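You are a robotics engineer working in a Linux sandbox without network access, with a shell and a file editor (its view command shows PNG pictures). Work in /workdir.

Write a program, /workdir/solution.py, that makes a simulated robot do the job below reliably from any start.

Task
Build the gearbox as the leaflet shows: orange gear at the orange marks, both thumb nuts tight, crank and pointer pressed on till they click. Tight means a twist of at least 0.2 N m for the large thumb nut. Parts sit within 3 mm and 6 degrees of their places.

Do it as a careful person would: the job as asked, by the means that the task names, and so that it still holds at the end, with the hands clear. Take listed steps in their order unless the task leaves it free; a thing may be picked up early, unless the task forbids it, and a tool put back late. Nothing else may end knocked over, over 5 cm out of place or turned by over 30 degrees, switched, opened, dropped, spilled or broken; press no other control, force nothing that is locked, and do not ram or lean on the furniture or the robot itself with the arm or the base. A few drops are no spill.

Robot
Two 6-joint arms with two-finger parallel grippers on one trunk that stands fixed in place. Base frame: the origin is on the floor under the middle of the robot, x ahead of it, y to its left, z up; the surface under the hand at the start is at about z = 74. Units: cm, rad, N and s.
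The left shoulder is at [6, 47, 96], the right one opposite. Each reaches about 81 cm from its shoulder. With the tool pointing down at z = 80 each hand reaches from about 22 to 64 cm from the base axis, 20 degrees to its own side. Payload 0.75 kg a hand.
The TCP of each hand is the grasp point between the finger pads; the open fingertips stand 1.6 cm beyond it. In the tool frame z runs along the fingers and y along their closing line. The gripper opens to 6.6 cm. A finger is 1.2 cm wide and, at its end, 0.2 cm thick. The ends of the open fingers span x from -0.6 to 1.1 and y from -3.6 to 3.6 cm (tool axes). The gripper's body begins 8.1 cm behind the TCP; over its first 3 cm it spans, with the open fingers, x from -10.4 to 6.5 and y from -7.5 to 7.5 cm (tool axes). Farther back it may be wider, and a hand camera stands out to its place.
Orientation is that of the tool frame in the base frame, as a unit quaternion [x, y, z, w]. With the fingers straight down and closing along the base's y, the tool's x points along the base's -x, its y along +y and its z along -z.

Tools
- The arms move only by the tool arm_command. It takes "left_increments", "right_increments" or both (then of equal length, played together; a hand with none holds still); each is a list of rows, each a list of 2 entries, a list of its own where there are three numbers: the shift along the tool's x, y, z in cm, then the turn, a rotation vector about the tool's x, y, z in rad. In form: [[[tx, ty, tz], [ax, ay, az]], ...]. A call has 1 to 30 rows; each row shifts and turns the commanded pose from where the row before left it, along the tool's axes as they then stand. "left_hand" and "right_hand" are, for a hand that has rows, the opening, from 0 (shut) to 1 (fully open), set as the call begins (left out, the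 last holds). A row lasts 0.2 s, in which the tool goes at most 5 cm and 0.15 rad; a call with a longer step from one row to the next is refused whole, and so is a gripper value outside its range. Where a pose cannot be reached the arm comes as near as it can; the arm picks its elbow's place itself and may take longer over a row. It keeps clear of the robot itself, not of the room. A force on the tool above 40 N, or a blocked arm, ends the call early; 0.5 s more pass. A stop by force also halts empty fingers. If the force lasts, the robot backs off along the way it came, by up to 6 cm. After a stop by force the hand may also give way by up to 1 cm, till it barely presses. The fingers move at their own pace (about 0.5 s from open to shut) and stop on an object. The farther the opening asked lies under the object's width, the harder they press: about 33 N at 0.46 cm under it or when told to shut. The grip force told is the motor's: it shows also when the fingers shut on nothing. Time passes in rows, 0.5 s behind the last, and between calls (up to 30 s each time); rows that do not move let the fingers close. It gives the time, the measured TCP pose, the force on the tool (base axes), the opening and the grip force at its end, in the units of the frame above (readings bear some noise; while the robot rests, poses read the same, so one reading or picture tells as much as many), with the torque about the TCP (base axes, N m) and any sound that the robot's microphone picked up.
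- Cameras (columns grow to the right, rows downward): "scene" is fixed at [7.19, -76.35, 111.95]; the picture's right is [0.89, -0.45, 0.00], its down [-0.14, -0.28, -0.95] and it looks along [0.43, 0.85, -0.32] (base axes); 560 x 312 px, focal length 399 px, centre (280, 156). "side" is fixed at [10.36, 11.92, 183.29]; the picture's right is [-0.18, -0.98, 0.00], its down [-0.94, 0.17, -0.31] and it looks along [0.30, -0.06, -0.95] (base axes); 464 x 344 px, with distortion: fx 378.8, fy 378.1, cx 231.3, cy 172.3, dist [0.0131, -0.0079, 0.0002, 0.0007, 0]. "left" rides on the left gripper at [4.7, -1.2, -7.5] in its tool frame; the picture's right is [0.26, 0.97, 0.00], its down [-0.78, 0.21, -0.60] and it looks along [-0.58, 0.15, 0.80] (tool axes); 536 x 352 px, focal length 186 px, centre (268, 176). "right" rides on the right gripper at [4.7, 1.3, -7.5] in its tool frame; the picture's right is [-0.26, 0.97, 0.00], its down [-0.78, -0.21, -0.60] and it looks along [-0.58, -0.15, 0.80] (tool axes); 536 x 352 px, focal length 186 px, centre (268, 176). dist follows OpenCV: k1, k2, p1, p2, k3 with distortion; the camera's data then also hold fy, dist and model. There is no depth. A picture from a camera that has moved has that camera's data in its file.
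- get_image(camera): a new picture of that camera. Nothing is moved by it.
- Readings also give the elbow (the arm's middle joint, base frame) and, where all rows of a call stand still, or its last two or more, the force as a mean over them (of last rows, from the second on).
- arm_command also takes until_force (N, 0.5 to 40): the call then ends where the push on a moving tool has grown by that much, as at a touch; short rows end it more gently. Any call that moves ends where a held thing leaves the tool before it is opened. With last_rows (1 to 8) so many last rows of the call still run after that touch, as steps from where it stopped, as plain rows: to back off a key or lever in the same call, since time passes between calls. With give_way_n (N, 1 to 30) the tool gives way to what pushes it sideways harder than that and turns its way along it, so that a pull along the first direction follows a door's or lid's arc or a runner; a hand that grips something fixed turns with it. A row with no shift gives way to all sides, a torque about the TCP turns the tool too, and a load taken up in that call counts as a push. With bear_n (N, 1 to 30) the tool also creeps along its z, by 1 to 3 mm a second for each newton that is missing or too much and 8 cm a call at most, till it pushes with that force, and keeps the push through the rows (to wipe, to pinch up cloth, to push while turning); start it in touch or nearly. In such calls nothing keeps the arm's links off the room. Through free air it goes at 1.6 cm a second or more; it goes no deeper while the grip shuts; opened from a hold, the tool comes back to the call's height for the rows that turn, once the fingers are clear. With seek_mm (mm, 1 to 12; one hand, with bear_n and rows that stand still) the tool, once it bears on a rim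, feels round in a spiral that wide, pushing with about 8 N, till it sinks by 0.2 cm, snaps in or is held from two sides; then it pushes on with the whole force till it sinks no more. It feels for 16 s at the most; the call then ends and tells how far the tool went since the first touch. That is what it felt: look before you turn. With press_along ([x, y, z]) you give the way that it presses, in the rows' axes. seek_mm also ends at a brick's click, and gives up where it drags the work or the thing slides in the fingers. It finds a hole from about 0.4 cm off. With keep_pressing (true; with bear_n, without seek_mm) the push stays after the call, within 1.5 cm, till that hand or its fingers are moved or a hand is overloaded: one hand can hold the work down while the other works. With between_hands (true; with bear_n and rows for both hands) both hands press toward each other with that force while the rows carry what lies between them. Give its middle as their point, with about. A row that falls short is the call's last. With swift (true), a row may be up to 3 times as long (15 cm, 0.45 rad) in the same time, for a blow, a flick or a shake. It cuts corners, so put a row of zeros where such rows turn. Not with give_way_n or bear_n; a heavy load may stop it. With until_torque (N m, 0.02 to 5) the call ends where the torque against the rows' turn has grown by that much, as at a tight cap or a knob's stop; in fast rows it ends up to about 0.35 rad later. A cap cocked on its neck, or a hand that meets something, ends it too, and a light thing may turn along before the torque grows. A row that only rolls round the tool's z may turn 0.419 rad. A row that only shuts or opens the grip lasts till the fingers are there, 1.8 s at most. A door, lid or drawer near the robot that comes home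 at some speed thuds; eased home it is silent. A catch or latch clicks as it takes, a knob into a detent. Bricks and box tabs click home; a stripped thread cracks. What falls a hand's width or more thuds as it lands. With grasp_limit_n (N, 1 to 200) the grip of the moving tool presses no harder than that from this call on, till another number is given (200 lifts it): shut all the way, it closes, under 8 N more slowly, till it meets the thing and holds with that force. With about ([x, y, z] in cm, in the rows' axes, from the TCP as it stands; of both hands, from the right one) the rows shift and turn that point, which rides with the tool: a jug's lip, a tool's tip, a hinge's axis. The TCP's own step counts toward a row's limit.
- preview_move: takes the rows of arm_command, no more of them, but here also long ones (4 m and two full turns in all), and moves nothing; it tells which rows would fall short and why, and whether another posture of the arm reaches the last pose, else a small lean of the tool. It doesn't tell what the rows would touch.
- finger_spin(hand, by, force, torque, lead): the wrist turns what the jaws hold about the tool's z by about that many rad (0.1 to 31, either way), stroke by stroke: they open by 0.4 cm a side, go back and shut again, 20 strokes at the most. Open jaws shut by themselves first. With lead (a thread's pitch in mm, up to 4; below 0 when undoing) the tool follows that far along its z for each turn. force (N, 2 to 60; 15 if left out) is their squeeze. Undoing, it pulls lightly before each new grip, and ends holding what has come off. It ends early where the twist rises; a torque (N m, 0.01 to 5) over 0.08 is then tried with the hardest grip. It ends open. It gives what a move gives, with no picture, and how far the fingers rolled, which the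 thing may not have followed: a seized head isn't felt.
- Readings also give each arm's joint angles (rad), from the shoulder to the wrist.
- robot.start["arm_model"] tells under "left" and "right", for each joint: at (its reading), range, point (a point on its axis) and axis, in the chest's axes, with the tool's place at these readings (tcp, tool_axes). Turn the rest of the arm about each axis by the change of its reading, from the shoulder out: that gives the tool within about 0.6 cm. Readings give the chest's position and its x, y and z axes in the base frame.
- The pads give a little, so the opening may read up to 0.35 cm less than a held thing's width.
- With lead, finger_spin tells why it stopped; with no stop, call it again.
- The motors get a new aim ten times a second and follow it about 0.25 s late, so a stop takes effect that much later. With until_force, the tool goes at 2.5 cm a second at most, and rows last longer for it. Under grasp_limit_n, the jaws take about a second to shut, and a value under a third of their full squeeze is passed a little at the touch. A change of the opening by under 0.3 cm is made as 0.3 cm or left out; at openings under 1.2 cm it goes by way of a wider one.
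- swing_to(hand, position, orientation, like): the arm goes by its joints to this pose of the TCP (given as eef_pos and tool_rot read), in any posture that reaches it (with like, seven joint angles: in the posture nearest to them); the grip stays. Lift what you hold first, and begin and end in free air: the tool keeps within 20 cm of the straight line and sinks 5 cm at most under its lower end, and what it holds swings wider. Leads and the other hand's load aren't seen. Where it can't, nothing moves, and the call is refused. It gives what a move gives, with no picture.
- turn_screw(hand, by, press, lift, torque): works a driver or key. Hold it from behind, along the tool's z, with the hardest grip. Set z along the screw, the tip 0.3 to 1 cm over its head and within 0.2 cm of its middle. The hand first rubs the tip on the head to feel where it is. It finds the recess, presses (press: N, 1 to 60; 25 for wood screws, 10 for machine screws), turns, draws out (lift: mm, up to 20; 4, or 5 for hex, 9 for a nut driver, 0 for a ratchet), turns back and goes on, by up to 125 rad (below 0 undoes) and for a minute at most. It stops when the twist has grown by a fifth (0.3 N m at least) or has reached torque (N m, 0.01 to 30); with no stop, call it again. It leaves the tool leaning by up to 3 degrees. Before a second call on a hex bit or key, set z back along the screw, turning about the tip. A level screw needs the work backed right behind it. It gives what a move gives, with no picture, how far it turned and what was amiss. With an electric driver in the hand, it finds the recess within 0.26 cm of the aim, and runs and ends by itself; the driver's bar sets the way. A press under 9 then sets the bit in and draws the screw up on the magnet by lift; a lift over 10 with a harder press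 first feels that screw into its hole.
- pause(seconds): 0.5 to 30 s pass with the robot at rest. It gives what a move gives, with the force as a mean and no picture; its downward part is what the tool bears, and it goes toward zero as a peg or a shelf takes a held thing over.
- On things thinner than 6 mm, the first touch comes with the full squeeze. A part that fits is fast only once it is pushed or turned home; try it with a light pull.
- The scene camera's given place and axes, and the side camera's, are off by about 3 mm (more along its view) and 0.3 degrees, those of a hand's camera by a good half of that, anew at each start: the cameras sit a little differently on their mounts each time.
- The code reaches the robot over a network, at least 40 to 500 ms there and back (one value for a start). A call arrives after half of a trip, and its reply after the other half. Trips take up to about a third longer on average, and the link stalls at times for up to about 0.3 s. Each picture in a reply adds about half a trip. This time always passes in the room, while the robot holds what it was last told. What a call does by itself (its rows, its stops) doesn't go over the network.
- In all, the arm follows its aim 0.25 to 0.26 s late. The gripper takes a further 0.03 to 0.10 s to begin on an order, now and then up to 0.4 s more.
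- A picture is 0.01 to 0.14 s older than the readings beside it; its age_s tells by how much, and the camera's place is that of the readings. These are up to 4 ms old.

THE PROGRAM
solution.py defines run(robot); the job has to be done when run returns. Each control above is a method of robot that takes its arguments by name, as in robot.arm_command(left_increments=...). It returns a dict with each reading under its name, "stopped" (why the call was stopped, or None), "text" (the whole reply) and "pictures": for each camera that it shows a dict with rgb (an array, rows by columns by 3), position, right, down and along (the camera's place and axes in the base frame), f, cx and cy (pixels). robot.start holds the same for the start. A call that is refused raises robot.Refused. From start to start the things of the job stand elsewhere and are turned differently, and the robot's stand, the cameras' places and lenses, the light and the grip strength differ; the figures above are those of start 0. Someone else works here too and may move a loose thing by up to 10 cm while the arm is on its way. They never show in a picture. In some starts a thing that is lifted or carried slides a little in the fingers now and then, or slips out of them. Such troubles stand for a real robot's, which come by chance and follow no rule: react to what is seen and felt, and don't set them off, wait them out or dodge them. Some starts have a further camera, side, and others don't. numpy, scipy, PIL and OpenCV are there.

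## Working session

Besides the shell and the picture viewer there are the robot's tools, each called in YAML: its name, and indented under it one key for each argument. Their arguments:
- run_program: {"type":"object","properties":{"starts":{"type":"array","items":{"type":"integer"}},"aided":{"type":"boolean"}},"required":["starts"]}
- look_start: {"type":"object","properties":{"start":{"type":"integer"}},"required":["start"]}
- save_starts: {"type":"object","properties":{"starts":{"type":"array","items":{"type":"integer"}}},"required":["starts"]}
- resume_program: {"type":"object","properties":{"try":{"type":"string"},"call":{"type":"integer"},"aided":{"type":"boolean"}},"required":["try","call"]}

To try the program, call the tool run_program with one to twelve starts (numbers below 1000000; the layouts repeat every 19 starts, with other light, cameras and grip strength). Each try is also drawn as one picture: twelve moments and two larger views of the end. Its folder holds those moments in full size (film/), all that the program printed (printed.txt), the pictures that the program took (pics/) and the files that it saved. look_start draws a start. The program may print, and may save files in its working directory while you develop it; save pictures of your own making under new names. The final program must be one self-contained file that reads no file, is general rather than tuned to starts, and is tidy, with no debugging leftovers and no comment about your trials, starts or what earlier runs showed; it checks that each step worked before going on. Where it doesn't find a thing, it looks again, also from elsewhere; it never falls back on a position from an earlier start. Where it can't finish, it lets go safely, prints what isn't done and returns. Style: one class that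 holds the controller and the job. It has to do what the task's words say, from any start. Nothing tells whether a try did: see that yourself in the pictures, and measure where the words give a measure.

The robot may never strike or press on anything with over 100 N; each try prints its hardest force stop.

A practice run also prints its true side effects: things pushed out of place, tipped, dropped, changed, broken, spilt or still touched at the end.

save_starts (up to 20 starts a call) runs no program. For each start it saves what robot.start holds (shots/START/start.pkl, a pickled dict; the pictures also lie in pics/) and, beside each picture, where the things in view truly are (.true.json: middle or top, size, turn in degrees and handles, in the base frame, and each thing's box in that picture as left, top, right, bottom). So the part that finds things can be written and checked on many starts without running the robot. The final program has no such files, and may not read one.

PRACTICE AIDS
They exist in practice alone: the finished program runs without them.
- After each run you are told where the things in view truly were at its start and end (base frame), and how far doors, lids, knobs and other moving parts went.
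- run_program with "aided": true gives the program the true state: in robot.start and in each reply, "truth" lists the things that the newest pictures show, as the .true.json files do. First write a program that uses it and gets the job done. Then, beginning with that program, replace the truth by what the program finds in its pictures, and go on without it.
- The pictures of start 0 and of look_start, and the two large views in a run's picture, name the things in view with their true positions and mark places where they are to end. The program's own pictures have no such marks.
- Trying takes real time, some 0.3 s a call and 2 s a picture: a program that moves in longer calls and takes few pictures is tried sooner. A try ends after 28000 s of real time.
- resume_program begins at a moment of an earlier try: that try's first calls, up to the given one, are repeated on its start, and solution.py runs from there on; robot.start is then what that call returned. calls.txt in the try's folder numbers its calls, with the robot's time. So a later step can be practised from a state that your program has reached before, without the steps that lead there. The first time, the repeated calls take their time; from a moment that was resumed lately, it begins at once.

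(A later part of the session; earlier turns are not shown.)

```bash
cd /workdir; ls; wc -l src/*.py; cat tools/dev_full.py; cat tools/build.py; cat tools/lg.sh tools/lx.sh
```

```text
pics
runs
shots
solution.py
src
src_bak_1106
src_bak_1400
start0
tools
view
   405 src/a_geo.py
   133 src/b_shapes.py
   347 src/c_core.py
   149 src/d_motion.py
   365 src/e_find.py
   207 src/f_plan.py
   251 src/g_hand.py
   393 src/h_job.py
  2250 total
import sys; sys.path.insert(0,'/workdir/tools')
from hooks import *
def run(robot):
    b=Dev(robot); b.get_ready(); b.report(); b.save('s00'); b.lay_out(); b.save('s0'); ok=b.run_steps(UNTIL)
    if ok and NUT:
        try: b.nut_test()
        except Exception as e: b.log('NUT failed',repr(e))
    b.withdraw(); b.log('END',b.doubts,'cpu',round(time.process_time()))
UNTIL=99
NUT=True
import glob,sys
def source(): return ''.join(open(f).read() for f in sorted(glob.glob('/workdir/src/[a-z]_*.py')))
def module():
    import types
    m=types.ModuleType('gb'); sys.modules['gb']=m; s=source(); open('/tmp/gb.py','w').write(s); exec(compile(s,'/tmp/gb.py','exec'),m.__dict__); return m
#!/bin/bash
# lg.sh RUN_START FROM TO : compact log lines
awk -v a=$2 -v b=$3 '{n=substr($1,2)+0; if(n>=a&&n<=b) print}' /workdir/runs/*$1/log.txt | sed -E 's/^\[([0-9]+) [0-9]+s\] +/\1 /; s/ +/ /g; s/\[ /[/g; s/ \]/]/g; s/push 0.0//; s/np.float64//g; s/move /m/; s/ part / P/; s/ err / e/; s/\. / /g; s/\.\]/]/g' | cut -c1-${4:-150}
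#!/bin/bash
# lx.sh RUN FROM TO PATTERN [width]
/workdir/tools/lg.sh $1 $2 $3 400 | grep -E "$4" | sed -E 's/push ([0-9]+\.[0-9])[0-9]+/p\1/; s/push /p/; s/ n=[0-9]+//; s/ in base//; s/\| est \[[^]]*\] //; s/true \(//' | cut -c1-${5:-130}
```

```bash
cd /workdir; grep -n "    def " src/h_job.py src/g_hand.py | awk -F: '{print $1":"$2":"$3}' | sed 's/src\///'
```

```text
h_job.py:4:    def offset(self, put)
h_job.py:9:    def sits(self, put, slack)
h_job.py:11:        def near()
h_job.py:19:    def enter(self, put, mouth, depth, tries=3, aside=lambda
h_job.py:31:    def twist_home(self, put)
h_job.py:44:    def fit_lower_bearing(self, put)
h_job.py:56:    def fit_gear(self, put)
h_job.py:71:    def fit_sleeve(self, put)
h_job.py:85:    def fit_bridge(self, put)
h_job.py:98:    def fit_upper_bearing(self, put)
h_job.py:103:    def may_lean(self, seat)
h_job.py:109:    def shows_in_bore(self, view, bearing, gear)
h_job.py:115:    def start_on_shaft(self, put, tight)
h_job.py:137:    def drive_bearing(self, put)
h_job.py:158:    def seat_bearing(self, put)
h_job.py:175:    def fit_nut(self, put)
h_job.py:184:    def on_nut(self, put, plan, angle, height=.15)
h_job.py:189:    def stroke(self, put, plan, start, end, step, **options)
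h_job.py:193:    def grip_nut(self, put, plan, afresh)
h_job.py:204:    def wrench(self, put, plan)
h_job.py:215:    def tighten(self, put)
h_job.py:238:    def fit_cap(self, put)
h_job.py:247:    def click_home(self, put)
h_job.py:264:    def pick_up(self, parts, seat)
h_job.py:290:    def spins(self, part)
h_job.py:293:    def stayed_on_seat(self, put)
h_job.py:314:    def free_hands(self)
h_job.py:319:    def fit(self, step)
h_job.py:341:    def steps(self)
h_job.py:343:        def step(parts, along, height, insert, finish=None, catch=.8, slack=.3)
h_job.py:353:    def lay_out(self)
h_job.py:366:    def withdraw(self)
h_job.py:378:    def build(self)
g_hand.py:4:    def dropped(self, hand)
g_hand.py:9:    def may_slide(self, hand, amount=1.)
g_hand.py:13:    def may_have_moved(self, amount=1.)
g_hand.py:17:    def check_hold(self, hand, amount=1.)
g_hand.py:32:    def arrived(self, hand, goal, point, tolerance)
g_hand.py:36:    def steer(self, hand, goal, point, tolerance, tries=4, looks=True)
g_hand.py:44:    def grasp_pose(self, part, plan)
g_hand.py:49:    def expect(self, hand, part)
g_hand.py:53:    def confirm(self, part)
g_hand.py:61:    def shut_on(self, hand, part, grip)
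g_hand.py:69:    def grasp(self, part, plan)
g_hand.py:89:    def take(self, part, plan)
g_hand.py:100:    def aim_at(self, hand, targets, parent=None)
g_hand.py:108:    def seat_of(self, put)
g_hand.py:111:    def carrying_pose(self, put, height, aside=np.zeros(3))
g_hand.py:115:    def height(self, put)
g_hand.py:118:    def carry(self, put, height, aside=np.zeros(3))
g_hand.py:127:    def hover(self, put, height, tolerance=.08, tries=4, aside=lambda
g_hand.py:131:    def work(self, put, aim, twist, wiggle, force=2., turns=2)
g_hand.py:143:    def lower(self, put, height, stride=.3, twist=0., wiggle=0., tries=3, aside=np.zeros(3))
g_hand.py:159:    def press(self, put, height, most, wiggle=0., force=4.)
g_hand.py:184:    def touching(self, plan, place, height=0.)
g_hand.py:189:    def reach_over(self, put, plan, place, opening)
g_hand.py:199:    def touch(self, plan, place)
g_hand.py:206:    def tamp(self, plan, place, forces, wiggle=0.)
g_hand.py:216:    def let_go(self, put, sigmas, about=None)
g_hand.py:225:    def set_down(self, hand, targets=None)
g_hand.py:238:    def rearrange(self, part)
```

```bash
cd /workdir; cat src/h_job.py
```

```text
    # ------------------------------------------------------------ the job

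    def offset(self, put):
        """How far a part is from its seat on the base: sideways, in height and in tilt."""
        pose = inverse(self.seat_of(put)) @ self.pose_of(put.part)
        return np.linalg.norm(pose[:2, 3]), pose[2, 3], tilt_of(pose)

    def sits(self, put, slack):
        """Whether a part is down on its seat, within a slack in cm; in doubt it is looked at from another side as well."""
        def near():
            aside, height, tilt = self.offset(put)
            return aside < slack + .05 and height < slack and tilt < min(.1, .03 + slack / 4)
        if not near() and self.height(put) < 1.1 and not put.part.shape.colour == 'dark':
            self.look_again(put.hand, put.part)
            self.confirm(put.part)
        return near()

    def enter(self, put, mouth, depth, tries=3, aside=lambda: np.zeros(3), **options):
        """Brings the held part from above into the mouth of a hole or onto a pin, at a height over its seat."""
        for _ in range(tries):
            self.hover(put, mouth + .35, aside=aside)
            entered = self.lower(put, mouth - depth, aside=aside(), **options)
            self.may_have_moved(.5)
            self.check_hold(put.hand)
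            if entered and self.height(put) < mouth - depth / 2:
                return True
            self.rise(put.hand, mouth + .4 - self.height(put), 2.)
        return False

    def twist_home(self, put):
        """Twists a bearing down its pocket, as long as it sinks."""
        aim, idle = self.carrying_pose(put, 0), 0
        self.move(put.hand, shifted(aim, .38 * UP), 1.5)
        for _ in range(7):
            before = self.height(put)
            self.work(put, aim, .24, .1 * (before > .42) * (1 + idle))
            idle = idle + 1 if before - self.height(put) < .025 else 0
            if self.height(put) < .04 or idle > (self.height(put) > .15):
                break
        self.may_have_moved(.5)
        self.check_hold(put.hand)

    def fit_lower_bearing(self, put):
        self.carry(put, 2.2)
        for attempt in range(3):
            if attempt:
                self.rise(put.hand, .8, 2.)
            self.hover(put, .85)
            self.twist_home(put)
            if self.height(put) < (.36 if attempt else .22):
                break
        self.let_go(put, [.05, .05, .08, .04, .04, 0])
        self.rise(put.hand, 1.5)

    def fit_gear(self, put):
        gear, across = put.part, self.pose_of(self.base)[:3, 1]
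        aside = 2.2 * across * np.sign(across @ (put.hand.shoulder - self.seat_of(put)[:3, 3]))
        self.carry(put, 3., aside)
        self.hover(put, 2.1, .25, 2, lambda: aside)
        for _ in range(2):
            if self.enter(put, 1.47, .45, wiggle=.09) and self.lower(put, .05, twist=.2, tries=5):
                break
        self.may_have_moved(.5)
        self.check_hold(put.hand)
        if self.height(put) > .9:
            raise Setback(f'the {gear.name} did not go into its bearing')
        self.let_go(put, [.04, .04, .1, .03, .03, .1], np.array([put.seat[0, 3], 0, DECK]))
        self.rise(put.hand, 2.5)

    def fit_sleeve(self, put):
        mouth = STUD_TOP - DECK
        self.carry(put, mouth + 2)
        if not self.enter(put, mouth, .7, wiggle=.09):
            raise Setback('the sleeve did not go over its stud')
        self.lower(put, .6, 1.8, wiggle=.1)
        self.lower(put, .1, wiggle=.1)
        self.may_have_moved(2.)
        if self.offset(put)[0] > .7 or self.height(put) > 2.5:
            raise Setback('the sleeve did not go down its stud')
        self.let_go(put, np.zeros(6))
        self.assume(put.part, put.seat, [.03, .03, .1, .003, .003, 0], self.base)
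        self.rise(put.hand, 4.)

    def fit_bridge(self, put):
        mouth = STUD_TOP - put.seat[2, 3]
        self.carry(put, mouth + 2.)
        if not self.enter(put, mouth, .7, wiggle=.09, twist=.015):
            raise Setback('the bridge did not go over the studs')
        self.lower(put, .05, .5, wiggle=.1, twist=.015)
        self.may_have_moved()
        for gear in self.gears:
            self.may_lean(gear.seat)
        self.check_hold(put.hand)
        self.let_go(put, [.05, .05, .15, .02, .02, .005])
        self.rise(put.hand, 4.)

    def fit_upper_bearing(self, put):
        self.start_on_shaft(put, tight=True)
        self.let_go(put, [.08, .08, .08, .03, .03, 0])
        self.rise(put.hand, 1.2)

    def may_lean(self, seat):
        """Allows for the gear under a seat having leant in its lower bearing, and returns it."""
        gear = min(self.gears, key=lambda gear: abs(gear.seat[0, 3] - seat[0, 3]))
        self.loosen(gear, [.02, .02, .02, .015, .015, .05], np.array([seat[0, 3], 0, DECK]))
        return gear

    def shows_in_bore(self, view, bearing, gear):
        """Whether a picture has the colour of a gear's shaft in a bearing's bore."""
        spots = np.c_[np.vstack([ring(.15), ring(.3)]), np.full(48, .7)]
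        pixels = project(view, apply(inverse(view.camera) @ self.pose_of(bearing), spots))
        return np.mean(pick(view.maps[gear.shape.colour], pixels[None]) > .2) > .4

    def start_on_shaft(self, put, tight):
        """Sets the held part on the tip of the shaft under its seat and slips it on, or pushes it on if it is a tight fit."""
        gear = self.may_lean(put.seat)
        tip = lambda: apply(self.pose_of(gear), [0, 0, gear.shape.points[:, 2].max()]) - self.seat_of(put)[:3, 3]
        self.carry(put, tip()[2] + 1.8)
        for _ in range(4):
            self.hover(put, tip()[2] + .3, aside=lambda: tip() * [1, 1, 0])
            mouth, aside = tip()[2], tip() * [1, 1, 0]
            if tight:
                self.move(put.hand, self.carrying_pose(put, mouth - .45, aside), 1.5)
                self.press(put, mouth - .45 if mouth > 2 else .3, 12., .1)
            else:
                self.lower(put, mouth - .6, .22, wiggle=.08, aside=aside)
            self.may_have_moved(.5)
            self.may_lean(put.seat)
            view = self.check_hold(put.hand)
            if self.height(put) < mouth - (.2 if not tight else .12 if self.shows_in_bore(view, put.part, gear) else .3):
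                return
            self.lean(put.hand, NO_PUSH)
            self.rise(put.hand, .6, 2.)
        raise Setback(f'the {put.part.name} did not go over the shaft of the {gear.name}')

    def drive_bearing(self, put):
        """Pushes a bearing down its shaft and into its pocket, with a fingertip on either side of the shaft."""
        bearing = put.part
        for attempt in range(5):
            if self.sits(put, .12 + .03 * attempt) if attempt else self.height(put) < .1:
                return
            plan = self.plan_press(shifted(self.seat_of(put), self.height(put) * UP), .8)
            hand, across = plan.hand, np.cross(plan.like[:, 1], UP)
            high_side = across * np.clip(-4 * self.pose_of(bearing)[:3, 2] @ across, -.4, .4) * (attempt > 0)
            top = lambda: apply(self.pose_of(bearing), [0, 0, .8]) + high_side
            self.reach_over(put, plan, top(), 1.3)
            self.touch(plan, top)
            self.attach(bearing, hand, np.zeros(6))
            self.press(put, .03, 26., .12 + .04 * attempt, 12. + 3 * attempt)
            self.lean(hand, NO_PUSH)
            self.attach(bearing, self.base, [.08, .08, .15, .04, .04, 0])
            self.may_lean(put.seat)
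            self.rise(hand, .5)
            self.move(hand, shifted(self.pose_of(hand), .8 * UP), opening=3.6)
            self.expect(hand, bearing)

    def seat_bearing(self, put):
        """Presses a bearing down with both fingertips, on one side of its bore and then the other, until it sits level."""
        bearing = put.part
        for attempt in range(4):
            if self.sits(put, .13 + .03 * attempt) or self.offset(put)[0] > .25 and self.height(put) > .45:
                return
            plan = self.plan_press(self.seat_of(put), .8)
            across = np.cross(plan.like[:, 1], UP)
            top = lambda side: apply(self.pose_of(bearing), [0, 0, .8]) + .5 * side * across
            first = 1 if self.pose_of(bearing)[:3, 2] @ across < 0 else -1
            self.reach_over(put, plan, top(first), 1.4)
            for side in (first, -first):
                self.tamp(plan, lambda: top(side), [7. + 4 * attempt], .1 + .04 * attempt)
                self.loosen(bearing, [.03, .03, .1, .04, .04, 0])
            self.move(plan.hand, shifted(self.pose_of(plan.hand), .8 * UP), opening=3.6)
            self.expect(plan.hand, bearing)

    def fit_nut(self, put):
        mouth = STUD_TOP - put.seat[2, 3]
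        self.carry(put, mouth + 1.8)
        if not self.enter(put, mouth, .6, wiggle=.08):
            raise Setback('the thumb nut did not go over its stud')
        self.let_go(put, np.zeros(6))
        self.assume(put.part, shifted(put.seat, .8 * UP), [.08, .08, .25, .004, .004, 0], self.base)
        self.rise(put.hand, 2.5)

    def on_nut(self, put, plan, angle, height=.15):
        """The tool pose on a nut, so far into a stroke."""
        middle = np.r_[put.part.pose[:2, 3], put.seat[2, 3] + height - THREAD * angle]
        return self.pose_of(self.base) @ frame(middle, about_z(-plan.first - angle)) @ plan.grip.frame

    def stroke(self, put, plan, start, end, step, **options):
        poses = [self.on_nut(put, plan, angle) for angle in np.linspace(start, end, int(abs(end - start) / step) + 2)[1:]]
        return self.follow(plan.hand, joints_for(plan.hand.shoulder, np.array(poses), STRETCH + .6)[0], **options)

    def grip_nut(self, put, plan, afresh):
        hand, goal = plan.hand, lambda: self.on_nut(put, plan, 0)
        if afresh or not hand.synced:
            self.travel(hand, self.on_nut(put, plan, 0, 2.5), plan.opening)
        self.may_have_moved(.5)
        self.loosen(put.part, [.02, .02, .08, 0, 0, 0])
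        self.expect(hand, put.part)
        if not self.arrived(hand, goal, FINGERTIP, [.2, .2, .2]):
            self.steer(hand, goal, FINGERTIP, [.2, .2, .2], 3)
        self.shut_on(hand, put.part, plan.grip)

    def wrench(self, put, plan):
        """Turns a nut on in short steps and lets go. Returns the twist it bore: what was felt beyond an empty step's friction."""
        hand, twists = plan.hand, []
        for number in range(9):
            if number == 7:
                self.set_jaws(hand, plan.opening)
            self.stroke(put, plan, .08 * number, .08 * (number + 1), .04, push=-3 * UP * (number < 7))
            arm = (self.pose_of(hand) - self.pose_of(put.part))[:3, 3] / 100
            twists.append(hand.twist + np.cross(arm, hand.force)[2])
        return sorted(twists[:7])[-2] - np.mean(twists[7:])

    def tighten(self, put):
        """Turns a nut down stroke by stroke until it resists, then on with the hardest grip until it has borne the twist."""
        nut, borne = put.part, []
        plan = self.plan_strokes(nut, frame(put.seat[:3, 3]))
        put.hand = hand = plan.hand
        for number in range(int(70 / plan.sweep)):
            self.grip_nut(put, plan, afresh=number == 0)
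            free = self.stroke(put, plan, 0, plan.sweep, .135, push=-1.5 * UP, until_torque=.15)
            self.set_jaws(hand, plan.opening)
            if free:
                nut.pose = shifted(nut.pose, -UP * min(THREAD * plan.sweep, max(0, self.height(put))))
                self.stroke(put, plan, plan.sweep, 0, .14)
                continue
            self.grip_nut(put, plan, afresh=True)
            borne.append(self.wrench(put, plan))
            if borne[-1] > TIGHT + .03 or len(borne) > 2 and min(borne[-3:]) > TIGHT / 2:
                self.doubts += [f'a thumb nut bore only {max(borne):.2f} N m'] * bool(max(borne) < TIGHT)
                self.rise(hand, 3.)
                self.expect(hand, nut)
                return
            self.stroke(put, plan, .72, 0, .14)
        raise Setback('the thumb nut did not get tight')

    def fit_cap(self, put):
        most = 18. if tilt_of(self.pose_of(put.hand) @ frame(rot=DOWN)) < .6 else 8.
        self.start_on_shaft(put, tight=False)
        self.press(put, -.4, most)
        self.may_have_moved(.5)
        self.check_hold(put.hand)
        self.let_go(put, [.05, .05, .08, .03, .03, .1])
        self.rise(put.hand, 2.5)

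    def click_home(self, put):
        """Presses the crank or the pointer down with the shut fingers until it clicks."""
        cap = put.part
        for attempt in range(3):
            if self.clicked and self.sits(put, .24 + .03 * attempt):
                return
            plan = self.plan_press(shifted(self.seat_of(put), .4 * UP), 1.6)
            top = lambda: apply(self.pose_of(cap), [0, 0, 1.6])
            self.reach_over(put, plan, top(), 0)
            self.tamp(plan, top, [12.] if self.clicked else np.arange(10., 27 + 4 * attempt, 4), .05 * attempt)
            self.loosen(cap, [.03, .03, .3, .03, .03, .1])
            self.move(plan.hand, shifted(self.pose_of(plan.hand), 2 * UP))
            self.set_jaws(plan.hand, 3.6)
            self.expect(plan.hand, cap)
        if not self.clicked:
            self.doubts.append(f'the {cap.name} was not heard to click')

    def pick_up(self, parts, seat):
        """Takes one of the parts so that it can be put on a seat, with stops on the table where that needs another grip."""
        for attempt in range(8):
            self.find_lost()
            for shift in (0, 1, -1):
                if all(part.pose is None or part.seat is not None for part in parts):
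                    self.survey(shift)
            loose = [part for part in parts if part.pose is not None and part.seat is None]
            if not loose:
                raise Unfinished(f'no {parts[0].name} was found')
            targets = lambda: np.array([self.pose_of(self.base) @ spun(seat, angle) for angle in self.spins(parts[0])])
            loose.sort(key=lambda part: np.linalg.norm((self.pose_of(part) - targets()[0])[:3, 3]))
            plans = ((part, self.plan(part, shifted_all(targets(), .2))) for part in loose)
            part, plan = next((pair for pair in plans if pair[1]), (loose[0], None))
            if plan is None:
                self.rearrange(part) if attempt % 2 else self.search([(30, 20, .3), (30, 4, .3), (30, -4, .3), (30, -20, .3)])
                continue
            self.take(part, plan)
            put = self.aim_at(plan.hand, shifted_all(targets(), .2), self.base) if plan.final else None
            if put:
                put.seat = shifted(put.seat, -.2 * UP)
                return put
            self.set_down(plan.hand, None if plan.final else plan.targets)
            self.expect(plan.hand, part)
        raise Setback(f'no good grip was found on the {parts[0].name}')

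    def spins(self, part):
        return (0, np.pi) if part is self.bridge else np.arange(24) * np.pi / 12

    def stayed_on_seat(self, put):
        """Looks afresh whether a part that was last known over its seat is on that seat's axis, at whatever height."""
        part, place = put.part, self.seat_of(put)[:3, 3]
        last = part.last if part.pose is None else self.pose_of(part)[:3, 3]
        if last is None or np.linalg.norm((last - place)[:2]) > (3 if part.pose is None else 1.2):
            return False
        spins, seen = ROUND if part.shape.symmetry == 1 else [0], 0
        for side in SIDES:
            part.pose = part.pose if seen else None
            view = self.view_of(put.hand, self.seat_of(put)[:3, 3], 19., *side)
            if not seen:
                self.assume(part, put.seat, [.15, .15, .2, .06, .06, .1], self.base)
                self.refit(view, part, [shifted(spun(put.seat, angle), height * UP) for angle in spins for height in np.arange(0, 3, .25)])
                self.correct(view, [part], 7)
            seen = seen + 1 if (part.support or 0) > .5 else 0
            if seen == 2:
                part.last = None
                return True
        self.lose(part)
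        return False

    def free_hands(self):
        for hand in self.hands:
            if hand.held:
                self.set_down(hand)

    def fit(self, step):
        """Puts one of the step's parts on its seat and checks that it sits there, in several attempts if need be."""
        put, self.takes = None, []
        for attempt in range(8):
            self.shunned = list(self.takes)
            try:
                self.free_hands()
                pressable = lambda: step.finish and self.offset(put)[0] < step.catch + .05 * attempt
                if not (put and self.stayed_on_seat(put) and (pressable() or self.sits(put, step.slack))):
                    put, self.clicked = self.pick_up(step.parts, step.seat), False
                    step.insert(put)
                    self.expect(put.hand, put.part)
                if step.finish and self.offset(put)[0] < .9:
                    step.finish(put)
                if self.sits(put, step.slack):
                    put.part.seat = step.seat
                    return
                print(f'The {put.part.name} does not sit right; trying again.')
            except Setback as setback:
                print(f'Setback: {setback}; trying again.')
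        raise Unfinished(f'the {step.parts[0].name} could not be fitted')

    def steps(self):
        """The steps in the leaflet's order. A part that is within its step's catch of the seat's axis is not taken off again."""
        def step(parts, along, height, insert, finish=None, catch=.8, slack=.3):
            return Record(parts=parts, seat=frame([along, 0, height]), insert=insert, finish=finish, catch=catch, slack=slack)
        return ([step(self.bearings, x, 1.65, self.fit_lower_bearing, self.seat_bearing, .2) for x in POCKETS]
                + [step([gear], x, 1., self.fit_gear, slack=.4) for x, gear in zip(POCKETS, self.gears)]
                + [step(self.sleeves, x, DECK, self.fit_sleeve) for x in STUDS]
                + [step([self.bridge], 0, 7.13, self.fit_bridge)]
                + [step(self.bearings, x, 7.63, self.fit_upper_bearing, self.drive_bearing) for x in POCKETS]
                + [step(self.nuts, x, 8.13, self.fit_nut, self.tighten) for x in STUDS]
                + [step([cap], x, 9.15, self.fit_cap, self.click_home) for cap, x in ((self.pointer, 6.), (self.crank, -6.))])

    def lay_out(self):
        """Moves the small parts that the growing gearbox would bar the way to, while they can still be got at."""
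        for part in [self.pointer, self.crank] + self.nuts:
            for _ in range(3):
                try:
                    self.free_hands()
                    self.find_lost()
                    if part.pose is not None and not self.handy(part, self.lying(part), self.obstacles_later(part), 5.):
                        self.rearrange(part)
                except (Setback, Unfinished) as trouble:
                    print(f'Setback: {trouble}.')
                self.shunned = list(self.takes)

    def withdraw(self):
        """Lets go of what the hands still hold, on the table if that can be done, and takes them clear."""
        for hand in self.hands:
            try:
                if hand.held:
                    self.set_down(hand)
            except (Setback, Unfinished):
                hand.held = None
                self.set_jaws(hand, WIDEST)
        for hand in self.hands:
            self.park(hand)

    def build(self):
        left = self.steps()
        try:
            self.get_ready()
            self.lay_out()
            while left:
                self.fit(left[0])
                left.pop(0)
            print('The gearbox is built.', *(f'In doubt: {doubt}.' for doubt in self.doubts))
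        except (Unfinished, self.robot.Refused) as trouble:
            print(f'Stopped: {trouble}. Still to be fitted: {", ".join(step.parts[0].name for step in left)}.')
        self.withdraw()


def run(robot):
    GearboxBuilder(robot).build()
```

```bash
cd /workdir; cat src/g_hand.py
```

```text
    # ------------------------------------------------------------ handling

    def dropped(self, hand):
        part, hand.held = hand.held, None
        self.lose(part)
        raise Setback(f'the {part.name} slipped out of the fingers')

    def may_slide(self, hand, amount=1.):
        """Allows for the held part having slid and swivelled between the fingertips."""
        self.loosen(hand.held, amount * np.array([.06, .02, .06, .008, .035, .015]), FINGERTIP - .5 * UP)

    def may_have_moved(self, amount=1.):
        """Allows for the base having been pushed along the table."""
        self.loosen(self.base, amount * np.array([.1, .1, 0, 0, 0, .01]))

    def check_hold(self, hand, amount=1.):
        """Looks at the held part, and finds it anew if it has slid or swivelled far between the fingertips."""
        part = hand.held
        if hand.opening < .4:
            self.dropped(hand)
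        self.may_slide(hand, amount)
        view = self.look(hand)
        if unseen(part, .6):
            down = -self.pose_of(hand)[2, :3] * [1, 0, 1]
            self.refit(view, part, [shifted(turned(part.pose, [0, angle, 0], FINGERTIP - .5 * UP), slide * down)
                                    for slide in (0, .3, -.3) for angle in np.r_[0, np.arange(-.8, .81, .16 / part.shape.radius ** .5)]])
            self.may_slide(hand, 2.)
            self.correct(view, [part], 10)
        return view

    def arrived(self, hand, goal, point, tolerance):
        """Whether a point that rides on the tool is within a tolerance (x, y, z) of where goal() has it."""
        return np.linalg.norm((apply(goal(), point) - apply(self.pose_of(hand), point)) / tolerance) < 1

    def steer(self, hand, goal, point, tolerance, tries=4, looks=True):
        for _ in range(tries):
            self.move(hand, goal(), 4., free=True)
            if looks:
                self.check_hold(hand, .3) if hand.held else self.look(hand)
            if self.arrived(hand, goal, point, tolerance):
                return

    def grasp_pose(self, part, plan):
        like = plan.take[:3, :3] if part.shape.symmetry == 0 else None
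        poses = [tool_for(pose, inverse(plan.grip.frame), like) for pose in self.alike(part, self.pose_of(part))[:2]]
        return max(poses[:max(1, part.shape.symmetry)], key=lambda pose: np.trace(pose[:3, :3].T @ plan.take[:3, :3]))

    def expect(self, hand, part):
        self.look(hand)
        self.confirm(part)

    def confirm(self, part):
        """Gives up a part that the last picture didn't show where it was, and those of its kind that went with it."""
        if unseen(part) and not (part.shape.colour == 'dark' and part.parent is self.base):
            for other in self.parts:
                if other.shape is part.shape and other.seat is None and unseen(other):
                    self.lose(other)
            raise Setback(f'the {part.name} is not where it was')

    def shut_on(self, hand, part, grip):
        self.set_jaws(hand, 0)
        if not grip.least - .6 < hand.opening < grip.width + .3:
            self.set_jaws(hand, min(WIDEST, max(grip.width, hand.opening) + 1.1))
            self.rise(hand, 3.)
            self.lose(part)
            raise Setback(f'the fingers missed the {part.name}')

    def grasp(self, part, plan):
        hand, width = plan.hand, plan.grip.width
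        above = lambda height: lambda: shifted(self.grasp_pose(part, plan), height * UP)
        self.takes.append(plan.take[:3, :3])
        self.travel(hand, above(5)(), min(WIDEST, width + (2. if part.shape.teeth else 1.1)))
        self.loosen(part, [.2, .2, .05, .02, .02, .02])
        self.expect(hand, part)
        self.steer(hand, above(2 if part.shape.teeth else 1.3), FINGERTIP, [.25, .25, .5])
        self.steer(hand, above(0), FINGERTIP, [.13, .13, .09], looks=False)
        self.expect(hand, part)
        if not self.arrived(hand, above(0), FINGERTIP, [.17, .17, .12]):
            self.steer(hand, above(0), FINGERTIP, [.13, .13, .09], looks=False)
        if not self.arrived(hand, above(0), FINGERTIP, [.6, .6, .45]):
            raise Setback(f'the fingers did not get to the {part.name}')
        self.shut_on(hand, part, plan.grip)
        self.vacate(part)
        hand.held, part.seat = part, None
        self.attach(part, hand, [.04, .12, .04, .015, .02, .02])
        part.pose = turned(part.pose, np.cross([0, 1, 0], part.pose[:3, 2]) * part.pose[1, 2], FINGERTIP)

    def take(self, part, plan):
        self.grasp(part, plan)
        hand, start = plan.hand, self.pose_of(plan.hand)
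        self.rise(hand, 2.5, 3.)
        if self.pose_of(hand)[2, 3] < start[2, 3] + 1.2:
            self.move(hand, start)
            self.let_go(Record(hand=hand, part=part, parent=None), [.1, .1, .1, .04, .04, .04])
            self.may_have_moved(2.)
            raise Setback(f'the {part.name} is stuck')
        self.check_hold(hand)

    def aim_at(self, hand, targets, parent=None):
        """Chooses among the targets, which ride with a parent, and returns how the held part is to be put there."""
        target = self.plan_put(hand, targets)[1]
        if target is None:
            return None
        return Record(hand=hand, part=hand.held, parent=parent, like=(target @ inverse(hand.held.pose))[:3, :3],
                      seat=target if parent is None else inverse(self.pose_of(parent)) @ target)

    def seat_of(self, put):
        return put.seat if put.parent is None else self.pose_of(put.parent) @ put.seat

    def carrying_pose(self, put, height, aside=np.zeros(3)):
        target = shifted(self.seat_of(put), height * UP + aside)
        return tool_for(target, put.part.pose, put.like if put.part.shape.symmetry == 0 else None)

    def height(self, put):
        return (self.pose_of(put.part) - self.seat_of(put))[2, 3]

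    def carry(self, put, height, aside=np.zeros(3)):
        for _ in range(2):
            self.travel(put.hand, self.carrying_pose(put, height, aside))
            self.may_have_moved()
            self.check_hold(put.hand)
            if put.parent is None or not self.base_moved(put.hand):
                return
        self.travel(put.hand, self.carrying_pose(put, height, aside))

    def hover(self, put, height, tolerance=.08, tries=4, aside=lambda: np.zeros(3)):
        goal = lambda: self.carrying_pose(put, height, aside())
        self.steer(put.hand, goal, put.part.pose[:3, 3], [tolerance, tolerance, .2], tries)

    def work(self, put, aim, twist, wiggle, force=2., turns=2):
        """Twists the hand and what it holds to and fro and leads them round a small circle, under a push."""
        hand, count = put.hand, 8 * turns
        start = shifted(aim, UP * ((self.pose_of(hand) - aim)[2, 3] - .04))
        middle, poses = apply(start, hand.held.pose[:3, 3] if hand.held else FINGERTIP), []
        for row in range(1, count + 2):
            phase, size = min(row, count) * np.pi / 4, wiggle * min(1, row / 4, max(0, count - row) / 3)
            poses.append(shifted(turned(start, twist * math.sin(phase) * UP, middle), size * np.array([math.cos(phase), math.sin(phase), 0])))
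        path = joints_for(hand.shoulder, np.array(poses), STRETCH + .6)[0]
        hand.push = -force * UP
        return self.follow(hand, path, push=hand.push)

    def lower(self, put, height, stride=.3, twist=0., wiggle=0., tries=3, aside=np.zeros(3)):
        """Lowers the held part to a height over its seat, working it loose where it sticks. False if it stays stuck."""
        aim, level, stalls = self.carrying_pose(put, 0, aside), self.height(put), []
        while True:
            level = max(height, level - stride)
            self.move(put.hand, shifted(aim, level * UP), max(1.5, 2 * stride))
            lag = self.height(put) - level
            if lag > .2 or lag > .1 and put.hand.force[2] > 4:
                if len(stalls) == tries or len(stalls) > 1 and stalls[-2] < min(.45, self.height(put) + .08):
                    return False
                stalls.append(self.height(put))
                self.work(put, aim, twist, wiggle * len(stalls))
                level = self.height(put)
            elif level == height:
                return True

    def press(self, put, height, most, wiggle=0., force=4.):
        """Pushes the held part straight down to a height over its seat or to a click, as hard as it takes up to the most."""
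        hand, rot, stuck, drift = put.hand, self.pose_of(put.hand)[:3, :3], 0, np.zeros(3)
        for _ in range(24):
            before = self.height(put)
            level = max(height - .08, before - .3)
            aim = frame(self.seat_of(put)[:3, 3] + level * UP + drift - rot @ put.part.pose[:3, 3], rot)
            if not self.move(hand, aim, 2., push=-force * UP):
                return
            if wiggle and before - self.height(put) < .1 and not self.work(put, aim, 0, wiggle, force, 1):
                return
            sunk = before - self.height(put)
            if not hand.held:
                self.loosen(put.part, [.04, .04, .02, .01, .01, .01])
                self.may_have_moved(.2)
                self.look(hand)
                if unseen(put.part, .3):
                    return
            if self.height(put) > .35:
                drift = np.clip(drift + (self.seat_of(put) - self.pose_of(put.part))[:3, 3] * [.5, .5, 0], -.35, .35)
            stuck = stuck + 1 if sunk < .05 and force >= most else 0
            if self.height(put) < height + .17 * (sunk < .05 and force > 18) or stuck > 1 or self.clicked:
                return
            force = np.clip(force + (3.5 if sunk < .05 else np.clip((before - sunk - level) / self.give(hand), -8, 3.5)), 3, most)

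    def touching(self, plan, place, height=0.):
        """The tool pose with the lowest corners of the fingertips at a height over a place."""
        corner = FINGERTIP + [np.clip(-3.5 * plan.like[2, 0], -TIP_HALF, TIP_HALF), 0, 0]
        return frame(place + height * UP - plan.like @ corner, plan.like)

    def reach_over(self, put, plan, place, opening):
        """Brings the fingertips over a place on a part."""
        put.hand = plan.hand
        goal, now = self.touching(plan, place, 1.), self.pose_of(plan.hand)
        if plan.hand.synced and np.linalg.norm(goal[:3, 3] - now[:3, 3]) < 3 and np.abs(goal - now)[:3, :3].max() < .3:
            self.move(plan.hand, goal, opening=opening)
        else:
            self.travel(plan.hand, goal, opening)
        self.expect(plan.hand, put.part)

    def touch(self, plan, place):
        """Sets the fingertips on a place, and returns the tool's pose for that."""
        self.steer(plan.hand, lambda: self.touching(plan, place(), .3), FINGERTIP, [.11, .11, .3], 3)
        aim = self.touching(plan, place())
        self.move(plan.hand, aim, 2., push=-2 * UP)
        return aim

    def tamp(self, plan, place, forces, wiggle=0.):
        """Presses with the fingertips on a place, with one force after the other until something clicks."""
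        hand, aim = plan.hand, self.touch(plan, place)
        for force in forces:
            if not self.lean(hand, -force * UP) or not self.work(plan, aim, 0, wiggle, force, 1) or self.clicked:
                break
        self.lean(hand, NO_PUSH)
        self.rise(hand, .5)
        self.may_have_moved(.5)

    def let_go(self, put, sigmas, about=None):
        hand = put.hand
        self.attach(put.part, put.parent, np.zeros(6))
        self.loosen(put.part, sigmas, about)
        hand.held = None
        if hand.push[2] < -4:
            self.lean(hand, -3 * UP, 3)
        self.set_jaws(hand, min(WIDEST, hand.opening + 1.))

    def set_down(self, hand, targets=None):
        """Sets the held part down on the bare table, at one of the targets if that can be done."""
        put = None if targets is None else self.aim_at(hand, shifted_all(targets, .1))
        if put is None:
            put = self.aim_at(hand, shifted_all(np.vstack(self.stopovers(hand.held)), .1))
        if put is None:
            raise Unfinished(f'there is no place to set the {hand.held.name} down')
        self.carry(put, 2.)
        self.hover(put, .6, .3, 2)
        self.lower(put, -.5, .25, tries=0)
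        self.let_go(put, [.1, .1, .1, .04, .04, .04])
        self.rise(hand, 4.)

    def rearrange(self, part):
        """Moves a part that no fitting grip can get at to the open table; one that lies the wrong way up is left to topple."""
        tumble = self.plan_tumble(part) if tilt_of(self.pose_of(part)) > 1 else None
        plan, rot = tumble or self.plan_fetch(part), self.pose_of(part)[:3, :3]
        if plan is None:
            raise Unfinished(f'the {part.name} cannot be taken as it lies')
        self.take(part, plan)
        if tumble:
            rot = leaning(0, .88 if plan.grip.tilt <= 0 else -.7) @ part.pose[:3, :3]
        places = self.free_places(part, [about_z(heading) @ rot for heading in ROUND[::3]])
        easy = [pose for pose in places if 27 < np.linalg.norm(pose[:2, 3] - plan.hand.shoulder[:2]) < 46 and abs(pose[1, 3]) > 20]
        later = self.obstacles_later(part)
        self.set_down(plan.hand, [pose for pose in easy if tumble or self.handy(part, pose, later, 2.5)] or easy or places)
        self.lose(part)
```

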